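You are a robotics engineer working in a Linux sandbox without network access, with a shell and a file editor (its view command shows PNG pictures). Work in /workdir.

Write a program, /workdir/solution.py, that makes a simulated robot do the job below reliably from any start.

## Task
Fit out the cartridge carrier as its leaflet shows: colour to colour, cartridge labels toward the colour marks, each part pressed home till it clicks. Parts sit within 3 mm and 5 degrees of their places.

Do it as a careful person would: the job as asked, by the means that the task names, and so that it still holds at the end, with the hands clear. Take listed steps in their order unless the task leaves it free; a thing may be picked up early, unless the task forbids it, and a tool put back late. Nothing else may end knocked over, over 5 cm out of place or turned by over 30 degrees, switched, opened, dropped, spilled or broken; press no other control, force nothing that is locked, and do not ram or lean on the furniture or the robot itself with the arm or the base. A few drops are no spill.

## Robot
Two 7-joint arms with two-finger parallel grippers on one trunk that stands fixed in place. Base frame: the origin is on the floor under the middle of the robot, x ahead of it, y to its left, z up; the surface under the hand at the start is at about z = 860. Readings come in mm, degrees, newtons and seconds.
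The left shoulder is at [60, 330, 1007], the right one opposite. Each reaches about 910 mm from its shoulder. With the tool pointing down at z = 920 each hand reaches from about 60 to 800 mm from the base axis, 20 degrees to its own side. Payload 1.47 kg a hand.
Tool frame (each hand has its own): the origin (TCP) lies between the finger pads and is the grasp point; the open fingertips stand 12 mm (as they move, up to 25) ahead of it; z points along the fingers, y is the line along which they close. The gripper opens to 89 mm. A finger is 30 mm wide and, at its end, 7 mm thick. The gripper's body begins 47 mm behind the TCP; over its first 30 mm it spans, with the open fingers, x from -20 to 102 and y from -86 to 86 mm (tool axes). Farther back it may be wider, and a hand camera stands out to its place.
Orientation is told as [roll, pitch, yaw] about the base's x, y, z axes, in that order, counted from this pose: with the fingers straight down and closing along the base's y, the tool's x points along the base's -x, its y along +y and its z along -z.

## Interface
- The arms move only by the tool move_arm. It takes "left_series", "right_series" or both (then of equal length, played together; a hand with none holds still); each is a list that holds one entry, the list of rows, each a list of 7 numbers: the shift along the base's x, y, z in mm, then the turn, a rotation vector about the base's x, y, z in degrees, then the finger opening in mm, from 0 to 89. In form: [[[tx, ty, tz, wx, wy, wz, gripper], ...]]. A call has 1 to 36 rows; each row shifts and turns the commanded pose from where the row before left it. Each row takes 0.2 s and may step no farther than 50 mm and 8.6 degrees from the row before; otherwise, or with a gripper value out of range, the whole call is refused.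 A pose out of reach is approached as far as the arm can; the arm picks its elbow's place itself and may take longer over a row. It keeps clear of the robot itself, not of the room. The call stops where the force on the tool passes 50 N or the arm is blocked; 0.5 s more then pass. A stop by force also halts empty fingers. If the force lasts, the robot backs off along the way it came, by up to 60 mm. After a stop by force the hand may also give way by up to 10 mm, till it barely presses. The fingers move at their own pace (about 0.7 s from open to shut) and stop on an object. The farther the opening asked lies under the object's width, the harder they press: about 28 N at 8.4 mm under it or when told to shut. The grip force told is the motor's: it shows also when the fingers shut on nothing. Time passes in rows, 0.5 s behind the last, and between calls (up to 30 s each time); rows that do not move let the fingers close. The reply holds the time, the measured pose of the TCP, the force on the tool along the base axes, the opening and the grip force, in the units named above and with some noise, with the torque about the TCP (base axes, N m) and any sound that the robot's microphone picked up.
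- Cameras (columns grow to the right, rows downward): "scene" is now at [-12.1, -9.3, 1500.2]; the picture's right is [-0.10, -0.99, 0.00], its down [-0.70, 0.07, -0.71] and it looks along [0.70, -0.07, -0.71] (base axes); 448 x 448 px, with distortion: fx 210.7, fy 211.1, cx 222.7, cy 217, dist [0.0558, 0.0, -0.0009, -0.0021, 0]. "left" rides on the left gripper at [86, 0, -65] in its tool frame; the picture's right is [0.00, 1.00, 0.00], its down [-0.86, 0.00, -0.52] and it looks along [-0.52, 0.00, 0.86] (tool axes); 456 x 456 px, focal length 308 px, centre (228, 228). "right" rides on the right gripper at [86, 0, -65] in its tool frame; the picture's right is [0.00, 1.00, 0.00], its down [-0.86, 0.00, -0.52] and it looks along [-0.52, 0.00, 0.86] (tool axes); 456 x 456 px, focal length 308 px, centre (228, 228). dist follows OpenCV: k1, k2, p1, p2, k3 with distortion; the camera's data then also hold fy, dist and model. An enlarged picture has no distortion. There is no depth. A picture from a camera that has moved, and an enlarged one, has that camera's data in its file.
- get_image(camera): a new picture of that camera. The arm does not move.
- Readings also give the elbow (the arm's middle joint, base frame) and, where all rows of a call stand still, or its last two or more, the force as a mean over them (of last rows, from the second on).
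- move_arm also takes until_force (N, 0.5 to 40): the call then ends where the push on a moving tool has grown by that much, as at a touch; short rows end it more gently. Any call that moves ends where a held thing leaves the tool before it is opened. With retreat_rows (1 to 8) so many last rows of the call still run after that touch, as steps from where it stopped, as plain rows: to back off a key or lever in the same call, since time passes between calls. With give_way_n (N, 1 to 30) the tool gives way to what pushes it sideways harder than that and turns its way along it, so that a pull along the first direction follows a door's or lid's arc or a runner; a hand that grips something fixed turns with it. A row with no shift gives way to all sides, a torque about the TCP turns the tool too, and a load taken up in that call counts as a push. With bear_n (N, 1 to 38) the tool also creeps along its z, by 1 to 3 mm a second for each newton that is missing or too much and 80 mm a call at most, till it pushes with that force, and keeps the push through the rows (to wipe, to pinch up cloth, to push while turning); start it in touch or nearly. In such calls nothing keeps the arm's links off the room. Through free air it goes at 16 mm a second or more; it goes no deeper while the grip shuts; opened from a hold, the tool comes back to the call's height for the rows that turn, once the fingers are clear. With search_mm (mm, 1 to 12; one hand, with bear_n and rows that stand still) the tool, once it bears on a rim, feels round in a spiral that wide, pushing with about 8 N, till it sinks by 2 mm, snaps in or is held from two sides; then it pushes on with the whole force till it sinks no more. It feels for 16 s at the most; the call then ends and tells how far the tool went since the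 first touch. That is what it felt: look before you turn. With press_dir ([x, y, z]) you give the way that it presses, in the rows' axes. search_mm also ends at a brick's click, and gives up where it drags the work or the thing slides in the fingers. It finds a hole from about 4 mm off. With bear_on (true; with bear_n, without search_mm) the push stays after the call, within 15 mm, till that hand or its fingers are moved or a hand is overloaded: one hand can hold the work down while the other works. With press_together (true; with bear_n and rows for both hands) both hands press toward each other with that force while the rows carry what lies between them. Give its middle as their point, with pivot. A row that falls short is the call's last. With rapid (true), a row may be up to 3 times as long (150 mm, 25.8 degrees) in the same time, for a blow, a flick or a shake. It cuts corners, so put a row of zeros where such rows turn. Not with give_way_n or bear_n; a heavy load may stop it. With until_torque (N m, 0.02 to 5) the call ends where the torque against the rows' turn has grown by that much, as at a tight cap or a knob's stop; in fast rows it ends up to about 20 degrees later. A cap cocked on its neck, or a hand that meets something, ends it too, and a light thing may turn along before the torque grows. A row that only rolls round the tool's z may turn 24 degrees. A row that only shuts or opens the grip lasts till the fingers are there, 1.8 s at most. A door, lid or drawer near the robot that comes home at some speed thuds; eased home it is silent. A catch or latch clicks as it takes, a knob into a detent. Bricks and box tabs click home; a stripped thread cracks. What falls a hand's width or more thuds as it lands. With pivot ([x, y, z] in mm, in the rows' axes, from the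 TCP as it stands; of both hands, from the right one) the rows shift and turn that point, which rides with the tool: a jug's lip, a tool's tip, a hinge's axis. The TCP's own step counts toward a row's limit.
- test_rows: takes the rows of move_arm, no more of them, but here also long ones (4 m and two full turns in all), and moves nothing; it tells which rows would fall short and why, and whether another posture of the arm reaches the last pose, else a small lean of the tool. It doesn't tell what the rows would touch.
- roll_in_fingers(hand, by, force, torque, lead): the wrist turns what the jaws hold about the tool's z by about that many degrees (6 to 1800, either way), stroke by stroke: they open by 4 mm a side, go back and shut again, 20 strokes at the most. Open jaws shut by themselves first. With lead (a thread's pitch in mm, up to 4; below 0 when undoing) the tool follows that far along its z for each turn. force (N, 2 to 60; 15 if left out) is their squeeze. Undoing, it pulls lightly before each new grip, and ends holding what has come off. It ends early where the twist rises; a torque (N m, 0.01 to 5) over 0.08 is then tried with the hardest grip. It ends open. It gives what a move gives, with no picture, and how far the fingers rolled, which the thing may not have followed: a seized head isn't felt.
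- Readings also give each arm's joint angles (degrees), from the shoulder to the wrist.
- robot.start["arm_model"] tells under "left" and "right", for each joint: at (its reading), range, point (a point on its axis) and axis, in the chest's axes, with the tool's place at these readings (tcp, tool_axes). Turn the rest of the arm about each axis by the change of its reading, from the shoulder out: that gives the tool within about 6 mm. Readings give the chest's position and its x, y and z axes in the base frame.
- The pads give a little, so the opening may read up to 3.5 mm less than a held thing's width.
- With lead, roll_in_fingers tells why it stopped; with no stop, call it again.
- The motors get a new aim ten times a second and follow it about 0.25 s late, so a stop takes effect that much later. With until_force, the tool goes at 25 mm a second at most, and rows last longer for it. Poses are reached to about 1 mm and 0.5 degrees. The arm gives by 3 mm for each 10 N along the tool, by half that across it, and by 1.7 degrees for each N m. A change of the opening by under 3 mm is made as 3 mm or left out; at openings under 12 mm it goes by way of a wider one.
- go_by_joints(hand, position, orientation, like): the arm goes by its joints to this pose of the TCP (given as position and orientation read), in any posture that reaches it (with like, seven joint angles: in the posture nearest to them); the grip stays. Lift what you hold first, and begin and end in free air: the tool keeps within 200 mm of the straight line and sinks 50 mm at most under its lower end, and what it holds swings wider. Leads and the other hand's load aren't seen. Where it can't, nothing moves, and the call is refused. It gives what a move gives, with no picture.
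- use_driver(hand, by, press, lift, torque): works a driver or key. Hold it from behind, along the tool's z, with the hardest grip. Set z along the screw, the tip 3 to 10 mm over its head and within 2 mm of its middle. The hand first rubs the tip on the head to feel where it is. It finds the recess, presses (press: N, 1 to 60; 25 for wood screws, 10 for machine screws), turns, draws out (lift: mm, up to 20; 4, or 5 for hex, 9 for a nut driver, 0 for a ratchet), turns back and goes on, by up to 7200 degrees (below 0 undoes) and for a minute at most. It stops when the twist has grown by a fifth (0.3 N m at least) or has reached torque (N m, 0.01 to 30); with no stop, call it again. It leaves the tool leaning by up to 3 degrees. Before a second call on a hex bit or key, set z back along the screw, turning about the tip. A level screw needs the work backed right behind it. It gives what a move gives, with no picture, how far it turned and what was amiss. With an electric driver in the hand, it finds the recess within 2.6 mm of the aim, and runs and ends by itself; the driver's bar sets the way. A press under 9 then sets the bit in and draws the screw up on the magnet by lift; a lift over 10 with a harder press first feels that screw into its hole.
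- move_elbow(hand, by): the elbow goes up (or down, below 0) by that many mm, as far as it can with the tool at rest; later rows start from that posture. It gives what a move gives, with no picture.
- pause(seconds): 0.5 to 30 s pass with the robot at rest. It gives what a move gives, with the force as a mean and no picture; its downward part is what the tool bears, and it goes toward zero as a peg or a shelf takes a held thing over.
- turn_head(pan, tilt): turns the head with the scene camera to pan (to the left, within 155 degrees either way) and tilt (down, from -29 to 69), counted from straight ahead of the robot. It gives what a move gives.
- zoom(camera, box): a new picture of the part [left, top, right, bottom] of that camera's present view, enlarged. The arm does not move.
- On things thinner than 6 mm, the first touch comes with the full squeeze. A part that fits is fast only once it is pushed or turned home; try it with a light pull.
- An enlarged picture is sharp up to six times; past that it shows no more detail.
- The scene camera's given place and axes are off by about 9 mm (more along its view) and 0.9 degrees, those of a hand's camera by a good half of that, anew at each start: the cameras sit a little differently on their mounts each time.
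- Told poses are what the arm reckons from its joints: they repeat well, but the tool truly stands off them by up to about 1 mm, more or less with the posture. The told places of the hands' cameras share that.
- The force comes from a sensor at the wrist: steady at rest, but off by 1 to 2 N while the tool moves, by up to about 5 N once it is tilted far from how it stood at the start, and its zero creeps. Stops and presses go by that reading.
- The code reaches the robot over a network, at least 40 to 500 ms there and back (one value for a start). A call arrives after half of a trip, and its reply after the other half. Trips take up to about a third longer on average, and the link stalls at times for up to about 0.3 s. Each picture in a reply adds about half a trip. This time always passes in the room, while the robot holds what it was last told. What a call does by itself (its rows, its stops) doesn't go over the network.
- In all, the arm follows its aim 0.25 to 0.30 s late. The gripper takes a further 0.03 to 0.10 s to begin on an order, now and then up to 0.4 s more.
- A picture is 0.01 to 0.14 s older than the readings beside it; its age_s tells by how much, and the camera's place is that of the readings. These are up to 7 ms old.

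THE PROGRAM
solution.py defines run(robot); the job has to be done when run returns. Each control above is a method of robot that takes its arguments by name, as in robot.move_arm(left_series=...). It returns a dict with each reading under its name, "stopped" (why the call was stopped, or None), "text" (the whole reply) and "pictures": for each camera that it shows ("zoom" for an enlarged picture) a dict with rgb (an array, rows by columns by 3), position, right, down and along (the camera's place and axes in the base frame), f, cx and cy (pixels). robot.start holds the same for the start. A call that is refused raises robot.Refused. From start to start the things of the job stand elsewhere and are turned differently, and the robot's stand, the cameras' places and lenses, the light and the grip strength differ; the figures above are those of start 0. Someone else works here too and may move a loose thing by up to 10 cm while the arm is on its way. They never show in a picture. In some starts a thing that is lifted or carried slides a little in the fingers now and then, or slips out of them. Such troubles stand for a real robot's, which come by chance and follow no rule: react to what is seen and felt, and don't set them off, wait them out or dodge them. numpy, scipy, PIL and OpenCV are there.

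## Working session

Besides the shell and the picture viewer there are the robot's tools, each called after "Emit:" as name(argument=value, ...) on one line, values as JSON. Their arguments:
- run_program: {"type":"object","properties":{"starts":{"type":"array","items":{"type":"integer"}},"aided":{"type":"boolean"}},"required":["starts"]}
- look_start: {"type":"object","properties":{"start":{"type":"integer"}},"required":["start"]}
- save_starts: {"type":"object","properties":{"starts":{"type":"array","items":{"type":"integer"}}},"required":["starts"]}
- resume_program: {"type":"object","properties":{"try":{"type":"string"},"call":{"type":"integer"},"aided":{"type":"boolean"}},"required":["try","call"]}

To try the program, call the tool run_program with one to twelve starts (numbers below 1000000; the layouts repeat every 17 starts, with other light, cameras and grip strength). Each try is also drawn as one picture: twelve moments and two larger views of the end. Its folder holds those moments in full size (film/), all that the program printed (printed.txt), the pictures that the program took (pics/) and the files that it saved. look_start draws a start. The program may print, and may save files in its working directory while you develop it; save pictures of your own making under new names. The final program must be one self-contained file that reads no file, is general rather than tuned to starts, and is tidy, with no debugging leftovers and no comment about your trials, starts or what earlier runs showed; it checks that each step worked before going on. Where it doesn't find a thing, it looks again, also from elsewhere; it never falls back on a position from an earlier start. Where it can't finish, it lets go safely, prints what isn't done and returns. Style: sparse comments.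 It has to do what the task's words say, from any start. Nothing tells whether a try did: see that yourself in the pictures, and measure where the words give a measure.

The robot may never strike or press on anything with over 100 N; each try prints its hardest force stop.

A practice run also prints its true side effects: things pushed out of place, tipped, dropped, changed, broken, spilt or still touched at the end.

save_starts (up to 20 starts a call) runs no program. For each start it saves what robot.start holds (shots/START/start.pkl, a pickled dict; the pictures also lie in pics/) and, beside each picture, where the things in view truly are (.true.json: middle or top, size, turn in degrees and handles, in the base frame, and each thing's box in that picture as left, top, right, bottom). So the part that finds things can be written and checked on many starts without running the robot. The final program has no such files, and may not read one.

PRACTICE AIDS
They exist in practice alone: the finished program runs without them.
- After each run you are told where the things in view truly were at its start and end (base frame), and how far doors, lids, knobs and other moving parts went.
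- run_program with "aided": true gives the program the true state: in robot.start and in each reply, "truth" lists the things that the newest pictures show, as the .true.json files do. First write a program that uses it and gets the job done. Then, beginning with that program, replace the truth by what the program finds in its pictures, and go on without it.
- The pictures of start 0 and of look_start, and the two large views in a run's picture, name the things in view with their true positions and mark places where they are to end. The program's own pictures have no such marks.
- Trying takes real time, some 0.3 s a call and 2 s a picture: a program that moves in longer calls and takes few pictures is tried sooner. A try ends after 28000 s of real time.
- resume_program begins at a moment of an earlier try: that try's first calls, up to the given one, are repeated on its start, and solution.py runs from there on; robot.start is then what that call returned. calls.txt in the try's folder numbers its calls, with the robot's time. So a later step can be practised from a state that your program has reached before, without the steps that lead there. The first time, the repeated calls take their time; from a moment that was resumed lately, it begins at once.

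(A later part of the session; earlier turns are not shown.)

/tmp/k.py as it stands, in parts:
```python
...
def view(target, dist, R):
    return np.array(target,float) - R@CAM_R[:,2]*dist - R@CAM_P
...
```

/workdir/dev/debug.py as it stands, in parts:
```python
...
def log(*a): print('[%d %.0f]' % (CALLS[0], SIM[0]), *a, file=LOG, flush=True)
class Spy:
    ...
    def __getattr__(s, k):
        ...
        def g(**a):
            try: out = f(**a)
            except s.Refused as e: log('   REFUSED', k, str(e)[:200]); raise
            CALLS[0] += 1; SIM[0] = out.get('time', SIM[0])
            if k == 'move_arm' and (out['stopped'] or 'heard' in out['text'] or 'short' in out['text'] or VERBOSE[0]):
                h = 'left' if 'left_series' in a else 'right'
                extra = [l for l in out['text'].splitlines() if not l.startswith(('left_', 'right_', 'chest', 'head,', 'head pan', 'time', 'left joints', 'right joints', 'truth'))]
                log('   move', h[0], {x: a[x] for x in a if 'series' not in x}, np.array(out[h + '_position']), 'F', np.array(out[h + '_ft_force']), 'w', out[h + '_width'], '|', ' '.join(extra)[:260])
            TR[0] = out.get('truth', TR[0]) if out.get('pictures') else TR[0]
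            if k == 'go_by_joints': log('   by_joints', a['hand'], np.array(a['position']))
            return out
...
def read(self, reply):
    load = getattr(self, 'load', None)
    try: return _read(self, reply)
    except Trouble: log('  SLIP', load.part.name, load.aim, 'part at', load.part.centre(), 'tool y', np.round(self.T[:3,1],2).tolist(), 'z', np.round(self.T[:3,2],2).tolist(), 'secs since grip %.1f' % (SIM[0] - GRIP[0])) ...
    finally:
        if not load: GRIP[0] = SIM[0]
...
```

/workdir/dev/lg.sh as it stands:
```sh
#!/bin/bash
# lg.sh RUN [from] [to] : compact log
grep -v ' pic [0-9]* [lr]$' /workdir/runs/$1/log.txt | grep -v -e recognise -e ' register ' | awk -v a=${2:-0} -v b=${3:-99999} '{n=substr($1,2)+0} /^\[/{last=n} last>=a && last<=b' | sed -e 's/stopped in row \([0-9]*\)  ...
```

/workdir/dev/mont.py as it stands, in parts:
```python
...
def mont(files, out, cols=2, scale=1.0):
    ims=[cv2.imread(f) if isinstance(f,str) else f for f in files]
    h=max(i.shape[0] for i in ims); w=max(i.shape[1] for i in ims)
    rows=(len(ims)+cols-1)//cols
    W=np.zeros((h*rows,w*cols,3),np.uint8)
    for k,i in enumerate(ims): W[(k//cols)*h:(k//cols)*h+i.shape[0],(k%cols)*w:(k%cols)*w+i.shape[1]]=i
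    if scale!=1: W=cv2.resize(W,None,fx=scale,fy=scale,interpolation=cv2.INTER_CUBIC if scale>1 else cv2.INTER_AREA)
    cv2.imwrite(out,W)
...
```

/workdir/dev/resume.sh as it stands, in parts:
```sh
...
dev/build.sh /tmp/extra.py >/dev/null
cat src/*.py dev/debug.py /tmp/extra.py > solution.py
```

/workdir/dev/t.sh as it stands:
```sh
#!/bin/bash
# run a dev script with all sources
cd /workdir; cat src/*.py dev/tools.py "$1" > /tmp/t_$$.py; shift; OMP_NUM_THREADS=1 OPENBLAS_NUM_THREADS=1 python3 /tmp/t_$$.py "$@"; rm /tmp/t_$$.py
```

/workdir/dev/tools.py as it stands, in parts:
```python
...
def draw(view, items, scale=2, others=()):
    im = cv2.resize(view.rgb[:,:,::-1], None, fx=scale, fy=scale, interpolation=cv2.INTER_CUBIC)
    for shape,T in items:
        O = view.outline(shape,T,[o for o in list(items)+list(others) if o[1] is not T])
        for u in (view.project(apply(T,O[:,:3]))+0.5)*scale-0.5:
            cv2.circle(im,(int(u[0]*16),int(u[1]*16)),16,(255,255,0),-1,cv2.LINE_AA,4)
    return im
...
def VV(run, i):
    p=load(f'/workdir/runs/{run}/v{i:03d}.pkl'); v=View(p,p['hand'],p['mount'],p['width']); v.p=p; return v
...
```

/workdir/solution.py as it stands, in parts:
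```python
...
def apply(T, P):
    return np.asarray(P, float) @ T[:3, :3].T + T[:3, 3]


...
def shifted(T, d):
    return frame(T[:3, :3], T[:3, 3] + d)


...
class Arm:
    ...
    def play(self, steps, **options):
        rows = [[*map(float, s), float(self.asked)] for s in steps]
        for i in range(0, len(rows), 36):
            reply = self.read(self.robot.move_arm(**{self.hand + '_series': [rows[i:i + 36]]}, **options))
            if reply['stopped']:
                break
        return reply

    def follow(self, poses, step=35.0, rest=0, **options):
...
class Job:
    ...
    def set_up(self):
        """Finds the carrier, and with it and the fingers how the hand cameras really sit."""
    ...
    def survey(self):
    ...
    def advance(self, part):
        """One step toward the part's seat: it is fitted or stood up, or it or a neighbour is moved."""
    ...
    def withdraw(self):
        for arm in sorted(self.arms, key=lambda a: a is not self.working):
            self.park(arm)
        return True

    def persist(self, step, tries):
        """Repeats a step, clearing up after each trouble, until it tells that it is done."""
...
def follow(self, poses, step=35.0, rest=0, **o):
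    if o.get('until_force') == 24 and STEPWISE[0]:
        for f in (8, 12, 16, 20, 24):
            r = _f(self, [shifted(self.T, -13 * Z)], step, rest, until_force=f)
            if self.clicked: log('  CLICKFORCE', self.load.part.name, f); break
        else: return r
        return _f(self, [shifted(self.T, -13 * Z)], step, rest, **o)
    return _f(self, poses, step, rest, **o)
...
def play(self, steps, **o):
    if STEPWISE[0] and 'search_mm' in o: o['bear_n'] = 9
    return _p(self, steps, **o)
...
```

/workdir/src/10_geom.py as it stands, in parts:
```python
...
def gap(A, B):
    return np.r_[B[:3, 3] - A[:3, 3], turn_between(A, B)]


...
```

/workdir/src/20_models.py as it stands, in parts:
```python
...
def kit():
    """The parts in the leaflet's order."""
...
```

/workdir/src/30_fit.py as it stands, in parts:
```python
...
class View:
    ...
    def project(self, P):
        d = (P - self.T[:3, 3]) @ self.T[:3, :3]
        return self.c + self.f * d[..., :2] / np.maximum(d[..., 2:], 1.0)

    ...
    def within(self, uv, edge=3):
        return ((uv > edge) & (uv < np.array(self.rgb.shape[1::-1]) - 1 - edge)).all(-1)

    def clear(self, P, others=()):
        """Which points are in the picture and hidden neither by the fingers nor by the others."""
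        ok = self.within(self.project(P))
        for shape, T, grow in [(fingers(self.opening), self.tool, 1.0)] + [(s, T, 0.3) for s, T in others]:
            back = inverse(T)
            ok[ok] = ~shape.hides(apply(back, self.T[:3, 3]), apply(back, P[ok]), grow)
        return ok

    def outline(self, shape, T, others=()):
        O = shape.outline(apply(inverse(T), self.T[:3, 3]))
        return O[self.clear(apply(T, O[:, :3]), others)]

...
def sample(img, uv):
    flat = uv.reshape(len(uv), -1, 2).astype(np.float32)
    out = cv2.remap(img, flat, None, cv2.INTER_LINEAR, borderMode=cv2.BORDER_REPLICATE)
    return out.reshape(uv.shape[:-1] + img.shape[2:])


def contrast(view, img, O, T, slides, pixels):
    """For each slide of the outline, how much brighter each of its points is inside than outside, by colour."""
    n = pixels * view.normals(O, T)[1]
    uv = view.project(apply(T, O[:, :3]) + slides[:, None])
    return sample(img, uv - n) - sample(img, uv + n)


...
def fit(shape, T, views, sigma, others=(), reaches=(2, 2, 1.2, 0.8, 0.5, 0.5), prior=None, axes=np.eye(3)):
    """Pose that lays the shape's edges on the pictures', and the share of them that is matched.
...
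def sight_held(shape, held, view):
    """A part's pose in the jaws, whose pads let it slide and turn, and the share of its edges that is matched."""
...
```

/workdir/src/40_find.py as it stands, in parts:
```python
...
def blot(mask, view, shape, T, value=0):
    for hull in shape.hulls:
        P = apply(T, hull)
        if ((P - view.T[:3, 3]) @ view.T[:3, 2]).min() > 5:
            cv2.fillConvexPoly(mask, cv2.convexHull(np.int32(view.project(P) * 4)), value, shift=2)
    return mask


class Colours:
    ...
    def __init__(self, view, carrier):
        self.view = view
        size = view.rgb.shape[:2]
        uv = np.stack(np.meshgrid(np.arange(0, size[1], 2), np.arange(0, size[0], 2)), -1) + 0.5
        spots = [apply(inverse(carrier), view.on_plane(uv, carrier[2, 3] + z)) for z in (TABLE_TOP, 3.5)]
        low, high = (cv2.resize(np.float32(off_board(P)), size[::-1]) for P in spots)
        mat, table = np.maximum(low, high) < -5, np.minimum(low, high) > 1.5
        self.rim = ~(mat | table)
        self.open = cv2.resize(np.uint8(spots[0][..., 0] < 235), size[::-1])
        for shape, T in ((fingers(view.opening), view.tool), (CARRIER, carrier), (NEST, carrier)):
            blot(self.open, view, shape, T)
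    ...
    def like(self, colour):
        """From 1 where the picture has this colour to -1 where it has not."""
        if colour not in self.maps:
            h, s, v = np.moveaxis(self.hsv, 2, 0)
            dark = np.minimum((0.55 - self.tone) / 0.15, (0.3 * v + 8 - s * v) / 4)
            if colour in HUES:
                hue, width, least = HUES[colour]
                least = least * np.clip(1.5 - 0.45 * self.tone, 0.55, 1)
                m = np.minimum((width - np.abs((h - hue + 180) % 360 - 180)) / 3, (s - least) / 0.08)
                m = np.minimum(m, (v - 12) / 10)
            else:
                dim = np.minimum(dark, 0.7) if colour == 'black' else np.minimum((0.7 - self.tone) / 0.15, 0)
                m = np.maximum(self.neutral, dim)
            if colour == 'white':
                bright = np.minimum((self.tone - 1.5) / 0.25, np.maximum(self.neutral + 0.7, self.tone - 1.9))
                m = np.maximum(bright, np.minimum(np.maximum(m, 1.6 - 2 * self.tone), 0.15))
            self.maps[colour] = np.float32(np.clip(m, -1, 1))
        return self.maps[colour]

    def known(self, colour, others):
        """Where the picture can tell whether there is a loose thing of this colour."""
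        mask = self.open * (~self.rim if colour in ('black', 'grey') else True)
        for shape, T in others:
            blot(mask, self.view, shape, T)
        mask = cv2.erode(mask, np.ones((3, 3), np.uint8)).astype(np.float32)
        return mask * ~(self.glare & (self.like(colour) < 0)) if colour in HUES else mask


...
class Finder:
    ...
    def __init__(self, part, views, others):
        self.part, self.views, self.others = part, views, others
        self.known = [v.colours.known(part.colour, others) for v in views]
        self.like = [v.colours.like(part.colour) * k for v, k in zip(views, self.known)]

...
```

```bash
cd /workdir; grep -H -e TROUBLE -e SLIP -e REFUSED -e Trace -e shove -e blocker -e CLICKF -e 'inspect.*False' -e 'PRESS.*False' -e 'held.*\[ *-\?[3-9]\.' runs/015*/log.txt | sed -e 's/runs.015_start//' -e 's/.log.txt//' -e 's/  */ /g' | cut -c1-170
```

```text
1:[85 274] SLIP orange sensor stand part at [ 558.1 -234.8 908.9] tool y [0.5, -0.81, 0.31] z [-0.2, -0.46, -0.87] secs since grip 7.7
1:[85 274] TROUBLE in travel it slipped out of the fingers
1:[129 391] PRESS orange sensor False off goal [ 0.8 -0.1 1.9 0.2 -0.2 -0.2]
1:[132 395] held pic 38 0.54 [ 6.1 0. -4.7] [ 0.6 5.3 -0.3] true-est [ 0.2 5.2 -5.4] tilt 1/5
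1:[137 410] PRESS orange sensor False off goal [-0.7 -1.1 6.6 1. -1.5 -0.2]
11:[72 242] CLICKFORCE amber head 20
11:[118 362] CLICKFORCE orange sensor 24
14:[70 219] PRESS amber head False off goal [ 0.9 1. 0.6 0.1 -0.2 0.2]
14:[78 231] PRESS amber head False off goal [ 0.4 0.4 0.8 0.5 -0.4 0. ]
14:[86 243] PRESS amber head False off goal [ 0.7 1. 0.9 -0. -0.2 0.1]
14:[87 244] TROUBLE in insert it does not go home
14:[113 297] PRESS amber head False off goal [ 0.3 0.7 1.2 0.2 -0.5 -0.1]
14:[162 397] PRESS orange sensor False off goal [ 0.9 0.6 1.4 -0.1 -0.4 0.1]
15:[69 218] PRESS amber head False off goal [ 0.2 0.6 1.7 0.1 -0.4 0.2]
15:[140 392] PRESS orange sensor False off goal [ 0. 0.5 2.4 -0. -0.1 -0.2]
15:[143 423] held pic 39 0.57 [ 5.8 0.3 -4.6] [-0.4 4.9 -0.1] true-est [ 0.5 5.9 -4.1] tilt 0/4
3:[92 291] PRESS amber head False off goal [ 0.5 0.5 1.4 -0.1 -0.5 0.2]
3:[100 305] PRESS amber head False off goal [ 0.2 0.6 1.6 0.1 -0.3 0.2]
3:[108 318] PRESS amber head False off goal [ 0.1 0.5 1.4 0.2 -0.4 -0. ]
3:[109 320] TROUBLE in insert it does not go home
3:[135 376] PRESS amber head False off goal [ 0.2 0.1 1.4 0.1 -0.2 0. ]
3:[143 445] PRESS amber head False off goal [ 0.2 0.3 1.9 -0.1 -0.5 -0.1]
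5:[56 207] TROUBLE in pick it is not where it was
7:[65 209] held pic 22 0.68 [0.5 0.1 0.5] [-0.1 0.6 0.2] true-est [-3. -0.1 -1.5] tilt 0/1
7:[70 219] PRESS amber head False off goal [ 0.9 0.2 2.4 0.2 -0.5 0.2]
9:[69 215] PRESS amber head False off goal [ 1. 0.3 1.7 0.1 -0.7 -0. ]
9:[77 227] PRESS amber head False off goal [ 0.7 0.1 1.8 0. -0.6 0.1]
9:[102 287] SLIP orange sensor stand part at [ 534.1 -320.4 911.3] tool y [-0.87, 0.5, 0.0] z [-0.45, -0.78, -0.42] secs since grip 16.5
9:[102 287] TROUBLE in travel it slipped out of the fingers
9:[124 348] held pic 36 0.59 [ 1.4 -0. -3.1] [ 0.1 -3.9 -0.1] true-est [ 3. 1.1 -1.8] tilt 0/4
```

```bash
cd /workdir; grep -B4 -e 'PRESS' -e CLICKF runs/015_start11/log.txt | grep -e until -e bear -e PRESS -e CLICK | cut -c1-290 | sed -e 's/  */ /g'; echo; grep -B2 PRESS runs/015_start14/log.txt runs/015_start1/log.txt -h | grep -v -e '^--' | cut -c1-290| sed -e 's/  */ /g' | head -40 | tail -22
```

```text
[69 231] move r {'until_force': 8} [567.1 -49.5 905.5] F [-0.4 -0.6 1.4] w 44.0 | stopped in row 7 (right hand): the force on the tool changed by as much as was asked; the commanded pose now lies on the row's line, as far along as the tool got
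[70 234] move r {'until_force': 12} [567.2 -49.5 905.5] F [-0.8 -0.9 1.9] w 44.0 | stopped in row 10 (right hand): the force on the tool changed by as much as was asked; the commanded pose now lies on the row's line, as far along as the tool got
[71 238] move r {'until_force': 16} [567.3 -49.4 905.4] F [-1.1 -0.9 2.3] w 44.0 | stopped in row 14 (right hand): the force on the tool changed by as much as was asked; the commanded pose now lies on the row's line, as far along as the tool got
[72 242] move r {'until_force': 20} [566.9 -49.6 904.2] F [-1.2 -0.9 1.6] w 44.0 | heard: snap stopped in row 14 (right hand): the force on the tool changed by as much as was asked; the commanded pose now lies on the row's line, as far along as the tool got
[72 242] CLICKFORCE amber head 20
[73 245] move r {'until_force': 24} [567. -49.4 903.8] F [-10.3 -6.1 18.9] w 44.0 | 
[73 245] PRESS amber head True off goal [-0.3 0.5 0.2 0.1 -0.5 -0.1]
[115 351] move r {'until_force': 12} [ 567.1 -141.5 908.2] F [-1. -0.7 1.3] w 16.0 | stopped in row 9 (right hand): the force on the tool changed by as much as was asked; the commanded pose now lies on the row's line, as far along as the tool got
[116 354] move r {'until_force': 16} [ 567.1 -141.5 908.2] F [-1. -0.7 1.2] w 16.0 | stopped in row 12 (right hand): the force on the tool changed by as much as was asked; the commanded pose now lies on the row's line, as far along as the tool got
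[117 358] move r {'until_force': 20} [ 567.1 -141.5 908.2] F [-1.1 -0.7 1.4] w 16.0 | stopped in row 14 (right hand): the force on the tool changed by as much as was asked; the commanded pose now lies on the row's line, as far along as the tool got
[118 362] move r {'until_force': 24} [ 566.6 -142. 907. ] F [-0.6 -1. 0. ] w 16.0 | heard: snap stopped in row 14 (right hand): the force on the tool changed by as much as was asked; the commanded pose now lies on the row's line, as far along as the tool got
[118 362] CLICKFORCE orange sensor 24
[119 365] move r {'until_force': 24} [ 566.8 -141.9 906.9] F [-10.6 -6.3 19.9] w 16.0 | 
[119 365] PRESS orange sensor True off goal [-0.1 -0.3 0.9 0.2 0.2 -0.1]

[86 243] PRESS amber head False off goal [ 0.7 1. 0.9 -0. -0.2 0.1]
[112 293] move r {'until_force': 3} [ 614.6 -100.2 903.9] F [-0.5 0. 0.8] w 44.0 | stopped in row 6 (right hand): the force on the tool changed by as much as was asked; the commanded pose now lies on the row's line, as far along as the tool got
[113 297] move r {'until_force': 24} [615.4 -99.8 903.4] F [-6.2 -2.2 16.6] w 44.0 | 
[113 297] PRESS amber head False off goal [ 0.3 0.7 1.2 0.2 -0.5 -0.1]
[120 306] move r {'until_force': 3} [ 615.4 -100.7 904. ] F [-0.2 0.5 0.9] w 44.0 | stopped in row 6 (right hand): the force on the tool changed by as much as was asked; the commanded pose now lies on the row's line, as far along as the tool got
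[121 309] move r {'until_force': 24} [ 615.2 -100.3 902.5] F [-9.8 -2.6 17.3] w 44.0 | heard: snap
[121 309] PRESS amber head True off goal [ 0.3 0.3 0.3 0.3 -0.4 0. ]
[161 394] move r {'until_force': 3} [ 615.8 -191.4 907.4] F [-0.8 0.5 0.6] w 16.0 | stopped in row 7 (right hand): the force on the tool changed by as much as was asked; the commanded pose now lies on the row's line, as far along as the tool got
[162 397] move r {'until_force': 24} [ 616.5 -191. 907.2] F [-6.3 -0.8 17.3] w 16.0 | 
[162 397] PRESS orange sensor False off goal [ 0.9 0.6 1.4 -0.1 -0.4 0.1]
[169 406] move r {'until_force': 3} [ 615.2 -190.6 910.9] F [-0.3 1. -0.7] w 16.0 | stopped in row 6 (right hand): the force on the tool changed by as much as was asked; the commanded pose now lies on the row's line, as far along as the tool got
[170 415] move r {'bear_n': 22, 'search_mm': 4, 'press_dir': [0, 0, -1]} [ 617.2 -189.6 906.2] F [-1.7 -0.3 1.1] w 16.0 | the right tool went since the first touch: [1.2, 1.1, -1.1] heard: snap stopped in row 3 (right hand): it sank and bears again, or is held from two sides; the comm
[170 415] PRESS orange sensor True off goal [ 1.9 1.5 0.4 -0.8 0.7 0.7]
[68 228] move r {'until_force': 3} [566.2 -49.3 904.7] F [-0.4 -0.3 0.9] w 44.0 | stopped in row 6 (right hand): the force on the tool changed by as much as was asked; the commanded pose now lies on the row's line, as far along as the tool got
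[69 232] move r {'until_force': 24} [566. -49.2 902.9] F [-7.3 -5.6 18.2] w 44.0 | heard: snap
[69 232] PRESS amber head True off goal [ 0.5 0.1 0.5 0. -0.6 -0.2]
[128 387] move r {'until_force': 3} [ 565.9 -140.8 908.7] F [-0.7 -0.7 0.8] w 15.9 | stopped in row 7 (right hand): the force on the tool changed by as much as was asked; the commanded pose now lies on the row's line, as far along as the tool got
[129 391] move r {'until_force': 24} [ 566.9 -140.7 908.2] F [-7.4 -3.9 18.8] w 15.9 | 
[129 391] PRESS orange sensor False off goal [ 0.8 -0.1 1.9 0.2 -0.2 -0.2]
[136 402] move r {'until_force': 3} [ 566.3 -138.5 909. ] F [-0.6 -0.4 -1.5] w 15.9 | stopped in row 5 (right hand): the force on the tool changed by as much as was asked; the commanded pose now lies on the row's line, as far along as the tool got
[137 410] move r {'bear_n': 22, 'search_mm': 4, 'press_dir': [0, 0, -1]} [ 565.4 -139.5 908.2] F [-1.2 -0.7 0.9] w 15.9 | the right tool went since the first touch: [-1.5, -0.9, -0.5] stopped in row 3 (right hand): it sank and bears again, or is held from two sides; the commanded pose
[137 410] PRESS orange sensor False off goal [-0.7 -1.1 6.6 1. -1.5 -0.2]
```

```bash
cd /workdir; cat > /tmp/a.py <<'E'
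ims=[]
for run,i in (('015_start1',36),('015_start1',38),('015_start15',39),('015_start9',36)):
    v=VV(run,i); name,held,aim=v.p['load']; part=next(p for p in kit() if p.name==name)
    s,H=sight_held(part.shape,held,v); T,s0=fit(part.shape,v.tool@held,[v],[1,.3,1,.3,3,.3],(),(1.2,1.2,.8,.8,.5,.4),axes=v.tool)
    print(s,s0,gap(held,H),len(v.outline(part.shape,v.tool@H)),len(v.outline(part.shape,T)))
    ims+=[draw(v,[(part.shape,T)],1),draw(v,[(part.shape,v.tool@H)],1)]
mont(ims,'m.png',4,0.8)
E
dev/t.sh /tmp/a.py
```

```text
0.7139344660184866 0.7270939247382388 [-0.12 -0.04 -0.08  0.11 -0.09  0.07] 74 74
0.5357168364138944 0.5291104696597949 [ 7.22 -0.11 -4.76  0.63  5.29 -0.29] 81 76
0.5736787528080434 0.5011481786615308 [ 6.84  0.33 -4.61 -0.4   4.91 -0.14] 79 73
0.5910081098776627 0.518838766784286 [ 1.05 -0.03 -3.86  0.07 -3.91 -0.08] 130 133
```

View /workdir/m.png

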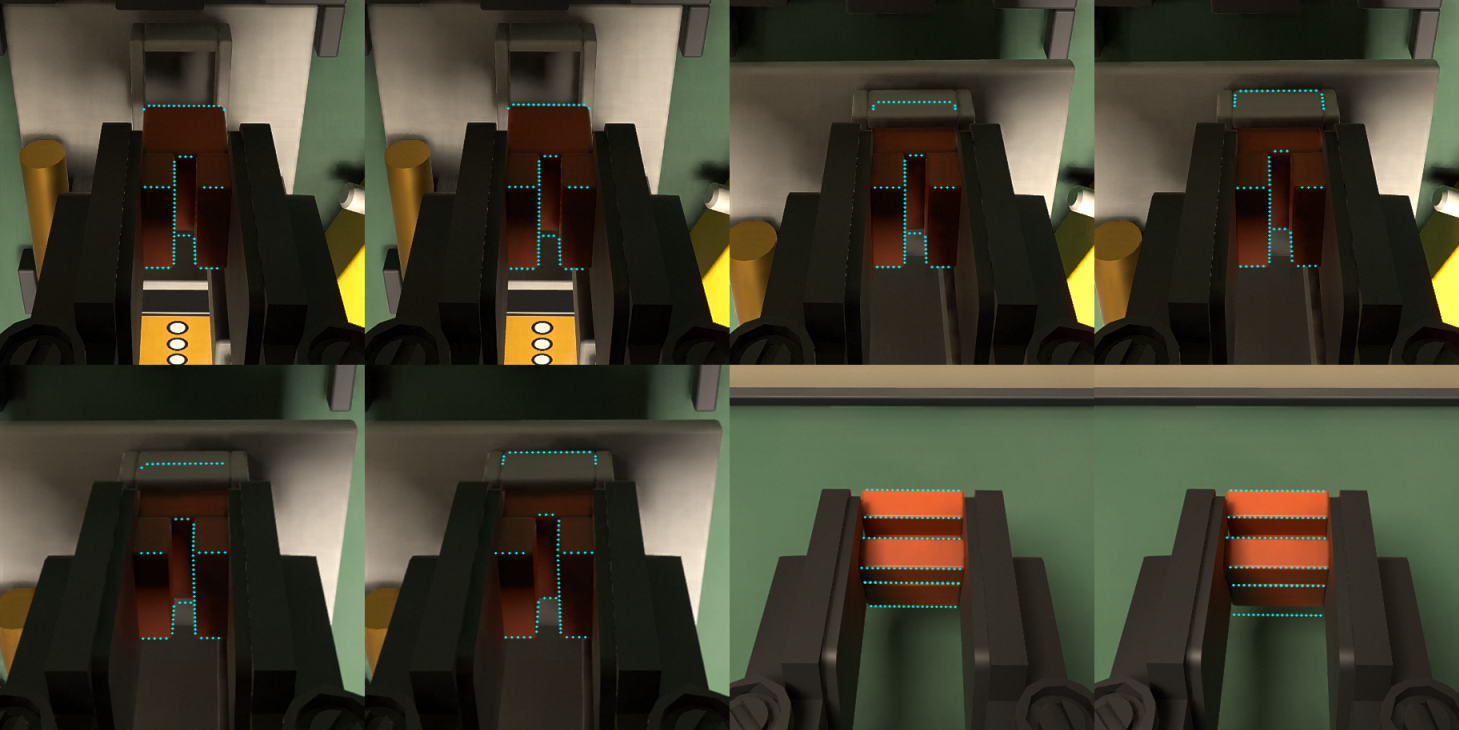

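```bash
cd /workdir; W=150 dev/lg.sh 015_start1 126 141; cat > /tmp/a.py <<'E'
for run,i in (('015_start1',36),('015_start1',38),('015_start1',40),('015_start15',39)):
    v=VV(run,i); th=v.p['truth']; th=th.get('things',th) if isinstance(th,dict) else th
    print(v.p['T'][:3,3],[(t['name'][:7],t['centre'],t.get('tilt'),t.get('yaw')) for t in th if 'carrier' in t['name'] or 'sensor' in t['name']])
E
dev/t.sh /tmp/a.py
```

```text
[126 383] move r {} [ 565.9 -140.4 936.6] F [-0.6 -0.4 0. ] w 15.9 | 
[127 385] move r uf6 [ 566.8 -140.6 919.5] F [-0.8 -1. 0.2] w 15.9 | 
[128 387] move r uf3 [ 565.9 -140.8 908.7] F [-0.7 -0.7 0.8] w 15.9 | TOUCH
[129 391] move r uf24 [ 566.9 -140.7 908.2] F [-7.4 -3.9 18.8] w 15.9 | 
[129 391] PRESS orange sensor False off goal [ 0.8 -0.1 1.9 0.2 -0.2 -0.2]
[130 392] move r {} [ 565.6 -140.3 923.6] F [-0.7 -0.5 -1.2] w 15.9 | heard: snap
[131 395] move r {} [ 565.9 -142.5 936.2] F [-0.7 -0.3 -1.4] w 15.9 | 
[132 395] held pic 38 0.54 [ 6.1 0. -4.7] [ 0.6 5.3 -0.3] true-est [ 0.2 5.2 -5.4] tilt 1/5
[133 395] fit carrier 0.10 [0.05, -0.74, -0.4, -0.06, -0.02, 0.12]
[134 398] move r {} [ 566. -138.1 936.9] F [-0.6 -0.7 -1.4] w 15.9 | 
[135 400] move r uf6 [ 565.9 -138.6 914.8] F [-0.9 -0.5 -1.6] w 15.9 | 
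[136 402] move r uf3 [ 566.3 -138.5 909. ] F [-0.6 -0.4 -1.5] w 15.9 | TOUCH
[137 410] move r search22 [ 565.4 -139.5 908.2] F [-1.2 -0.7 0.9] w 15.9 | the right tool went since the first touch: [-1.5, -0.9, -0.5] stopped in ro
[137 410] PRESS orange sensor False off goal [-0.7 -1.1 6.6 1. -1.5 -0.2]
[138 411] move r {} [ 564.9 -139.9 931.1] F [-0.4 -0.6 -1.5] w 15.9 | 
[139 444] move r {} [ 566.5 -136.9 931.7] F [-0.5 -0.6 -1.2] w 15.9 | 
[140 444] held pic 40 0.56 [ 0.2 -0. -0.3] [-0.7 2. 0.4] true-est [-0.1 6.2 -4.6] tilt 2/2
[ 565.9 -141.6  936.2] [('strip s', [566.0, -142.0, 911.0], 0, -90.0), ('carrier', [571.0, -64.0, 903.0], 0, -90.0)]
[ 565.9 -142.5  936.2] [('strip s', [566.0, -143.0, 911.0], 1, -90.0), ('carrier', [570.0, -66.0, 932.0], 1, -90.0)]
[ 566.5 -136.9  931.7] [('strip s', [566.0, -135.0, 907.0], 2, -90.0), ('carrier', [572.0, -59.0, 930.0], 2, -90.0)]
[ 565.7 -141.1  936.6] [('strip s', [566.0, -141.0, 912.0], 0, 90.0), ('carrier', [571.0, -64.0, 932.0], 0, -90.0)]
```

```bash
cd /workdir; grep -o 'grip_force[^,]*' runs/014_start0/calls.txt | sort | uniq -c | sort -rn | head -3; sed -n 70,72p runs/014_start0/calls.txt | cut -c1-250; python3 - <<'E'
s=open('src/40_find.py').read()
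s=s.replace("        self.view = view\n        size = view.rgb","        size = view.rgb")
s=s.replace('''    def known(self, colour, others):
        """Where the picture can tell whether there is a loose thing of this colour."""
        mask = self.open * (~self.rim if colour in ('black', 'grey') else True)
        for shape, T in others:
            blot(mask, self.view, shape, T)
''','''    def known(self, colour, view, others):
        """Where the picture can tell whether there is a loose thing of this colour."""
        mask = self.open * (~self.rim if colour in ('black', 'grey') else True)
        for shape, T in others:
            blot(mask, view, shape, T)
''')
s=s.replace("v.colours.known(part.colour, others)","v.colours.known(part.colour, v, others)")
s=s.replace("            self.maps[colour] = np.float32(np.clip(m, -1, 1))\n        return self.maps[colour]","            self.maps[colour] = np.int8(np.clip(m, -1, 1) * 100)\n        return self.maps[colour] * np.float32(0.01)")
open('src/40_find.py','w').write(s)
s=open('src/30_fit.py').read()
s=s.replace('''    uv = view.project(apply(T, O[:, :3]) + slides[:, None])
    return sample(img, uv - n) - sample(img, uv + n)
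''','''    uvs = (view.project(apply(T, O[:, :3]) + slides[i:i + 500, None]) for i in range(0, len(slides), 500))
    return np.concatenate([sample(img, uv - n) - sample(img, uv + n) for uv in uvs])
''')
open('src/30_fit.py','w').write(s)
s=open('dev/debug.py').read()
s=s.replace("'w', out[h + '_width'], '|'","'w', out[h + '_width'], 'g', out[h + '_grip_force'], '|'")
open('dev/debug.py','w').write(s)
E
cat > /tmp/extra.py <<'E'
def press(self, grasp, goal):
    arm = grasp.arm; arm.clicked = False; z = [np.zeros(6)]
    arm.follow([shifted(goal, -2 * Z)], step=2.5, until_force=3)
    if arm.T[2, 3] > goal[2, 3] + 4:
        log('SEARCH'); arm.play(z * 3, bear_n=9, search_mm=4, press_dir=[0, 0, -1])
    if arm.T[2, 3] < goal[2, 3] + 4:
        log('VARIANT', VAR[0], gap(goal, arm.T))
        o = [dict(give_way_n=2), {}, dict(give_way_n=4)][VAR[0]]
        if VAR[0] < 2:
            arm.play(z * 8, bear_n=22, press_dir=[0, 0, -1], **o); log('  off', gap(goal, arm.T))
            arm.play([np.r_[0, 0, -1, 0, 0, 0]] * 4, until_force=1)
        else:
            arm.play([np.r_[0, 0, -1, 0, 0, 0]] * 28, until_force=23, **o)
        log('  off', gap(goal, arm.T)); arm.play(z * 2)
    log('PRESS', grasp.part.name, arm.clicked, gap(goal, arm.T))
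    return arm.clicked
Job.press = press
VAR = [0]
def MAIN(job):
    VAR[0] = int(np.argmin(np.abs(job.left.T[0, 3] - np.array([371.1, 380.0, 385.9]))))
    job.set_up(); job.survey()
    for i in (0, 1, 12):
        part = job.bench.parts[i]; job.persist(lambda: job.advance(part), 4)
    job.withdraw()
E
cat src/*.py dev/debug.py /tmp/extra.py > solution.py; python3 -c "import ast;ast.parse(open('solution.py').read())"
```

```text
70 191.5 s move_arm
71 193.5 s move_arm
72 195.3 s move_arm
```

Emit:
run_program(starts=[4,6,11], aided=true)

```text
start 4: the program ran to its end; ended at 398 s after 162 calls; force stops 0; side effects: none; picture: runs/016_start4/film.png
truly, at the start (base frame, mm): print head middle [452.0, -231.0, 874.0], turned 169.0 degrees; strip sensor middle [502.0, -135.0, 874.0], turned 72.0 degrees; black cartridge middle [525.0, 72.0, 879.0], turned 94.0 degrees; grey cartridge middle [469.0, 67.0, 875.0], turned 23.0 degrees; blue cartridge middle [468.0, 214.0, 875.0], turned -108.0 degrees; pink cartridge middle [690.0, 80.0, 872.0], turned 0.0 degrees; yellow cartridge middle [634.0, 168.0, 875.0], turned -1.0 degrees; black tube connector middle [499.0, -341.0, 872.0], turned -30.0 degrees; grey tube connector middle [687.0, -277.0, 866.0], turned -45.0 degrees; blue tube connector middle [446.0, -177.0, 872.0], turned -154.0 degrees; pink tube connector middle [545.0, -210.0, 872.0], turned -171.0 degrees; yellow tube connector middle [614.0, -228.0, 872.0], turned -44.0 degrees; clamp bar middle [468.0, -50.0, 872.0], turned -90.0 degrees; green job board middle [546.0, -50.0, 867.0], turned -90.0 degrees; carrier body middle [571.0, -65.0, 903.0], turned -90.0 degrees
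truly, at the end (base frame, mm): print head middle [567.0, -50.0, 878.0], turned 90.0 degrees; strip sensor middle [567.0, -142.0, 882.0], turned -90.0 degrees; black cartridge middle [525.0, 72.0, 879.0], turned 86.0 degrees; grey cartridge middle [469.0, 67.0, 875.0], turned 21.0 degrees; blue cartridge middle [468.0, 214.0, 875.0], turned -97.0 degrees; pink cartridge middle [690.0, 80.0, 872.0], turned 0.0 degrees; yellow cartridge middle [634.0, 168.0, 875.0], turned 1.0 degrees; grey tube connector middle [687.0, -277.0, 866.0], turned -45.0 degrees; blue tube connector middle [446.0, -178.0, 872.0], turned -90.0 degrees; pink tube connector middle [545.0, -211.0, 872.0], turned -107.0 degrees; yellow tube connector middle [615.0, -227.0, 872.0], turned 20.0 degrees; clamp bar middle [555.0, -50.0, 937.0], turned 90.0 degrees; teal t-shirt middle [558.0, 380.0, 882.0], its own corners (two of the hem, then the upper outer ends) [[507.0, 357.0, 863.0], [562.0, 386.0, 862.0], [590.0, 318.0, 861.0], [514.0, 495.0, 861.0]], the middle of its top edge [603.0, 415.0, 862.0], 22% lying open; folded teal t-shirt middle [561.0, -494.0, 891.0], turned -89.0 degrees; folded teal t-shirt middle [571.0, -490.0, 870.0], turned -91.0 degrees
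seated 3 calls 162 sim 398.2 real 273

start 6: the program ran to its end; ended at 706 s after 257 calls; force stops 0; side effects: none; picture: runs/016_start6/film.png
truly, at the start (base frame, mm): print head middle [594.0, -205.0, 874.0], turned -37.0 degrees; strip sensor middle [443.0, -335.0, 874.0], turned 88.0 degrees; black cartridge middle [517.0, 224.0, 879.0], turned -51.0 degrees; grey cartridge middle [531.0, 134.0, 875.0], turned -32.0 degrees; blue cartridge middle [480.0, 165.0, 875.0], turned -143.0 degrees; pink cartridge middle [625.0, 225.0, 875.0], turned -167.0 degrees; yellow cartridge middle [531.0, 71.0, 875.0], turned -56.0 degrees; black tube connector middle [496.0, -179.0, 872.0], turned -168.0 degrees; grey tube connector middle [480.0, 79.0, 872.0], turned 83.0 degrees; blue tube connector middle [515.0, -136.0, 872.0], turned -70.0 degrees; pink tube connector middle [468.0, -211.0, 872.0], turned 77.0 degrees; yellow tube connector middle [647.0, -228.0, 872.0], turned 31.0 degrees; clamp bar middle [468.0, -50.0, 872.0], turned -90.0 degrees; green job board middle [546.0, -50.0, 867.0], turned -90.0 degrees; carrier body middle [571.0, -65.0, 903.0], turned -90.0 degrees; teal t-shirt middle [558.0, 380.0, 882.0], its own corners (two of the hem, then the upper outer ends) [[507.0, 357.0, 863.0], [562.0, 386.0, 862.0], [590.0, 318.0, 861.0], [514.0, 495.0, 861.0]], the middle of its top edge [603.0, 415.0, 862.0], 22% lying open
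truly, at the end (base frame, mm): print head middle [606.0, -160.0, 880.0], turned -130.0 degrees; strip sensor middle [566.0, -142.0, 882.0], turned -90.0 degrees; black cartridge middle [517.0, 224.0, 879.0], turned -48.0 degrees; grey cartridge middle [531.0, 134.0, 875.0], turned -28.0 degrees; blue cartridge middle [480.0, 165.0, 875.0], turned -140.0 degrees; pink cartridge middle [625.0, 225.0, 875.0], turned -166.0 degrees; yellow cartridge middle [531.0, 71.0, 875.0], turned -51.0 degrees; black tube connector middle [496.0, -180.0, 872.0], turned -104.0 degrees; grey tube connector middle [481.0, 79.0, 872.0], turned 19.0 degrees; blue tube connector middle [516.0, -136.0, 872.0], turned -6.0 degrees; pink tube connector middle [468.0, -211.0, 872.0], turned 13.0 degrees; yellow tube connector middle [647.0, -228.0, 872.0], turned -33.0 degrees; clamp bar middle [554.0, -50.0, 937.0], turned 91.0 degrees; teal t-shirt middle [558.0, 380.0, 882.0], its own corners (two of the hem, then the upper outer ends) [[507.0, 357.0, 863.0], [562.0, 386.0, 862.0], [590.0, 318.0, 861.0], [514.0, 495.0, 861.0]], the middle of its top edge [603.0, 415.0, 862.0], 22% lying open; folded teal t-shirt middle [561.0, -494.0, 891.0], turned -89.0 degrees; folded teal t-shirt middle [571.0, -490.0, 870.0], turned -91.0 degrees
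seated 2 calls 257 sim 705.9 real 474

start 11: the program ran to its end; ended at 446 s after 158 calls; force stops 0; side effects: none; picture: runs/016_start11/film.png
truly, at the start (base frame, mm): print head middle [639.0, -216.0, 874.0], turned -11.0 degrees; strip sensor middle [443.0, -223.0, 874.0], turned -144.0 degrees; black cartridge middle [611.0, 151.0, 879.0], turned -81.0 degrees; grey cartridge middle [500.0, -61.0, 875.0], turned -166.0 degrees; blue cartridge middle [461.0, 208.0, 875.0], turned 22.0 degrees; pink cartridge middle [574.0, 213.0, 875.0], turned 152.0 degrees; yellow cartridge middle [516.0, 113.0, 875.0], turned 66.0 degrees; black tube connector middle [585.0, -193.0, 872.0], turned -131.0 degrees; grey tube connector middle [504.0, -104.0, 872.0], turned 174.0 degrees; blue tube connector middle [463.0, -291.0, 872.0], turned 157.0 degrees; pink tube connector middle [406.0, -308.0, 866.0], turned -53.0 degrees; yellow tube connector middle [408.0, -159.0, 866.0], turned 167.0 degrees; clamp bar middle [459.0, -41.0, 872.0], turned -90.0 degrees; carrier body middle [571.0, -65.0, 903.0], turned -90.0 degrees; green job board middle [546.0, -50.0, 867.0], turned -90.0 degrees; folded teal t-shirt middle [561.0, -494.0, 891.0], turned -89.0 degrees
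truly, at the end (base frame, mm): print head middle [567.0, -49.0, 878.0], turned -90.0 degrees; strip sensor middle [567.0, -141.0, 882.0], turned -90.0 degrees; black cartridge middle [611.0, 151.0, 879.0], turned -79.0 degrees; grey cartridge middle [500.0, -61.0, 875.0], turned -167.0 degrees; blue cartridge middle [461.0, 208.0, 875.0], turned 23.0 degrees; pink cartridge middle [574.0, 213.0, 875.0], turned 150.0 degrees; yellow cartridge middle [516.0, 113.0, 875.0], turned 65.0 degrees; black tube connector middle [586.0, -193.0, 872.0], turned -67.0 degrees; grey tube connector middle [504.0, -105.0, 872.0], turned -122.0 degrees; pink tube connector middle [406.0, -308.0, 866.0], turned -53.0 degrees; yellow tube connector middle [408.0, -159.0, 866.0], turned 167.0 degrees; clamp bar middle [555.0, -49.0, 937.0], turned 90.0 degrees; teal t-shirt middle [558.0, 380.0, 882.0], its own corners (two of the hem, then the upper outer ends) [[507.0, 357.0, 863.0], [562.0, 386.0, 862.0], [590.0, 318.0, 861.0], [514.0, 495.0, 861.0]], the middle of its top edge [603.0, 415.0, 862.0], 22% lying open; folded teal t-shirt middle [561.0, -494.0, 891.0], turned -89.0 degrees; folded teal t-shirt middle [571.0, -490.0, 870.0], turned -91.0 degrees
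seated 3 calls 158 sim 445.6 real 282
```

```bash
cd /workdir; for s in 4 6 11; do echo == $s; grep -e bear_n -e "'until_force': [12]" -e VARI -e ' off' -e PRESS -e SLIP -e TROUBLE runs/016_start$s/log.txt | sed -e 's/stopped in row \([0-9]*\) ([a-z]* hand): the force on the tool changed.*/TOUCH\1/' -e "s/, 'press_dir': .0, 0, -1.//" -e 's/  */ /g' -e 's/; the comm.*//' -e 's/move r //' -e 's/the right tool went since the first touch//'| cut -c1-175 | head -22; done
```

```text
== 4
[68 201] VARIANT 0 [ 0.6 0. 2.4 0.4 -0. -0.2]
[69 203] {'bear_n': 22, 'give_way_n': 2} [565. -49.3 906.8] F [-1.5 -0.5 20.8] w 43.9 g 27.7 | heard: snap
[69 203] off [-0.1 0.2 1.2 0.2 -1. -0.1]
[70 204] {'until_force': 1} [565. -49.4 906.8] F [-1. -0.3 1.2] w 43.9 g 27.9 | TOUCH3
[70 204] off [-0.1 0.1 1.2 0.2 -0.9 -0.1]
[71 206] PRESS amber head True [-0.1 0.1 1.2 0.1 -1. -0.1]
[131 339] {'bear_n': 9, 'search_mm': 4} [ 564.9 -142.3 908.5] F [-0.4 0.3 1.3] w 16.0 g 27.3 | : [-2.4, -0.8, 0.3] stopped in row 3 (right hand): it sank and bears again, or i
[131 339] VARIANT 0 [-2. -0.3 1.5 1. -2.2 -0.4]
[132 341] {'bear_n': 22, 'give_way_n': 2} [ 565. -141.8 907. ] F [-2.6 -0.4 21.7] w 16.0 g 27.9 | heard: snap
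[132 341] off [-1.9 0.2 0. 0.8 -2.3 -0.3]
[133 342] {'until_force': 1} [ 565. -141.7 907.1] F [0.1 0.2 0.9] w 16.0 g 27.8 | TOUCH2
[133 342] off [-1.9 0.3 0.1 0.7 -2.2 -0.3]
[134 343] PRESS orange sensor True [-1.9 0.3 0.1 0.7 -2.2 -0.3]
[155 384] VARIANT 0 [-0.2 -0.2 3. -0. -0.1 -0.1]
[156 386] {'bear_n': 22, 'give_way_n': 2} [554.4 -41.5 966.7] F [-1.5 -0.6 21.5] w 13.9 g 27.6 | 
[156 386] off [ 0.1 0.7 2.1 -0.3 -0.6 -0.2]
[157 387] {'until_force': 1} [553.8 -41.7 965.7] F [-1.1 -0.5 -0.5] w 13.9 g 27.4 | heard: snap TOUCH2
[157 387] off [-0.5 0.5 1.1 -0.3 -0.5 -0.1]
[158 388] PRESS white bar True [-0.1 0.5 1.2 -0.3 -0.5 -0.2]
== 6
[63 195] SLIP amber head fit part at [ 580. -122.6 963.7] tool y [0.42, -0.91, 0.01] z [0.0, -0.01, -1.0] secs since grip 3.6
[63 195] TROUBLE in travel it slipped out of the fingers
[107 320] TROUBLE in locate it is not to be found
[144 430] TROUBLE in locate it is not to be found
[184 546] TROUBLE in locate it is not to be found
[225 630] VARIANT 1 [ 0.2 -0.2 2.2 0.2 0.3 -0.1]
[226 632] {'bear_n': 22} [ 566.6 -141.1 905.6] F [-11.1 -3.1 22.1] w 16.0 g 27.9 | heard: snap
[226 632] off [ 0.2 0.1 1.1 0.1 0.1 -0. ]
[227 633] {'until_force': 1} [ 566.5 -141.2 905.7] F [-0.9 -0.1 0.1] w 16.0 g 28.2 | TOUCH2
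[227 633] off [ 0.1 -0. 1.2 0.3 0.1 -0. ]
[228 635] PRESS orange sensor True [ 0.1 -0.2 1.4 0.2 0.1 -0. ]
[250 692] {'bear_n': 9, 'search_mm': 4} [549.6 -44.2 965.3] F [ 6. -0.4 7.3] w 14.0 g 28.1 | : [-5.4, -0.6, -0.8]
[250 692] VARIANT 1 [-5.7 0.4 2.1 0.4 -1.8 1. ]
[251 694] {'bear_n': 22} [551.8 -43.6 963.4] F [ 4.9 -2.8 21.5] w 14.0 g 27.6 | heard: snap
[251 694] off [-3.5 1. 0.2 0.3 -1.9 1. ]
[252 695] {'until_force': 1} [552.1 -43.7 963.4] F [0.1 0.8 0.3] w 14.0 g 28.5 | TOUCH3
[252 695] off [-3.2 0.9 0.2 0.4 -1.9 0.8]
[253 696] PRESS white bar True [-3.3 0.9 0.2 0.4 -1.9 0.8]
== 11
[68 228] VARIANT 2 [-0.5 -0.3 2. 0.2 0. -0. ]
[69 233] {'until_force': 23, 'give_way_n': 4} [565.5 -50.1 903.6] F [-1.6 -1.4 2.2] w 44.0 g 27.9 | heard: snap TOUCH20
[69 233] off [-1.1 -0.2 0.6 0.1 -1. -0. ]
[70 234] PRESS amber head True [-1.1 -0.1 0.6 0.1 -1. -0. ]
[110 331] VARIANT 2 [-0.2 0.1 2.1 -0.1 0.1 0. ]
[111 336] {'until_force': 23, 'give_way_n': 4} [ 566.3 -141.7 906.6] F [-1.2 -0.5 1.3] w 16.0 g 28.3 | heard: snap TOUCH20
[111 336] off [-0.6 -0.3 0.9 0.2 -0.4 -0.1]
[112 337] PRESS orange sensor True [-0.5 -0.3 0.9 0.2 -0.4 -0.1]
[152 429] VARIANT 2 [-0.3 0.6 1.7 -0.1 -0.5 -0.2]
[153 434] {'until_force': 23, 'give_way_n': 4} [554.5 -42.8 964.3] F [-2.3 -0.6 1.3] w 14.0 g 27.9 | heard: snap TOUCH19
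[153 434] off [-0.8 0.6 0.5 -0.2 -0.5 -0.1]
[154 435] PRESS white bar True [-0.7 0.6 0.5 -0.2 -0.5 -0.1]
```

```bash
cd /workdir; grep -n -A14 SLIP runs/016_start6/log.txt | cut -c1-110; cat > /tmp/a.py <<'E'
ims=[]
for i in range(22,42):
    v=VV('016_start6',i); p=np.array([606,-160,880.]); uv=v.project(p)
    if v.within(uv,40) and v.clear(p[None])[0] and len(ims)<6:
        x,y=uv.astype(int); x0=max(x-60,0); y0=max(y-60,0)
        ims.append(cv2.resize(v.rgb[y0:y0+120,x0:x0+120,::-1],None,fx=2.5,fy=2.5,interpolation=cv2.INTER_CUBIC)); print(i,end=' ')
mont(ims,'m.png',6)
E
dev/t.sh /tmp/a.py
```

```text
71:[63 195]   SLIP amber head fit part at [ 580.  -122.6  963.7] tool y [0.42, -0.91, 0.01] z [0.0, -0.01, -1.
72-[63 195] TROUBLE in travel it slipped out of the fingers
73-[63 195] recover
74-[64 196] locate amber head
75-[67 201]    pic 22 r
76-[69 206]    pic 23 r
77-[69 206]   recognise -> (0.50, T[ 606.6 -161.3  869. ] z[0.01, 0.0, 1.0])
78-[69 206]   search amber head -> 0.50
79-[71 210]    pic 24 r
80-[71 210]   recognise -> (0.84, T[ 604.7 -163.2  866.9] z[0.02, 0.04, 1.0])
81-[73 216]    pic 25 r
82-[73 216]   recognise -> (0.07, T[ 605.5 -158.5  868.3] z[-0.03, -0.01, 1.0])
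83-[73 216]   inspect amber head False pic 25 [ 606.7 -161.2  877. ] [0.0, 0.0, 1.0] true-est [-0.7  1.2  3. ]
84-[73 216] survey
85-[75 220]    pic 26 r
22 23 24 25 26 27 
```

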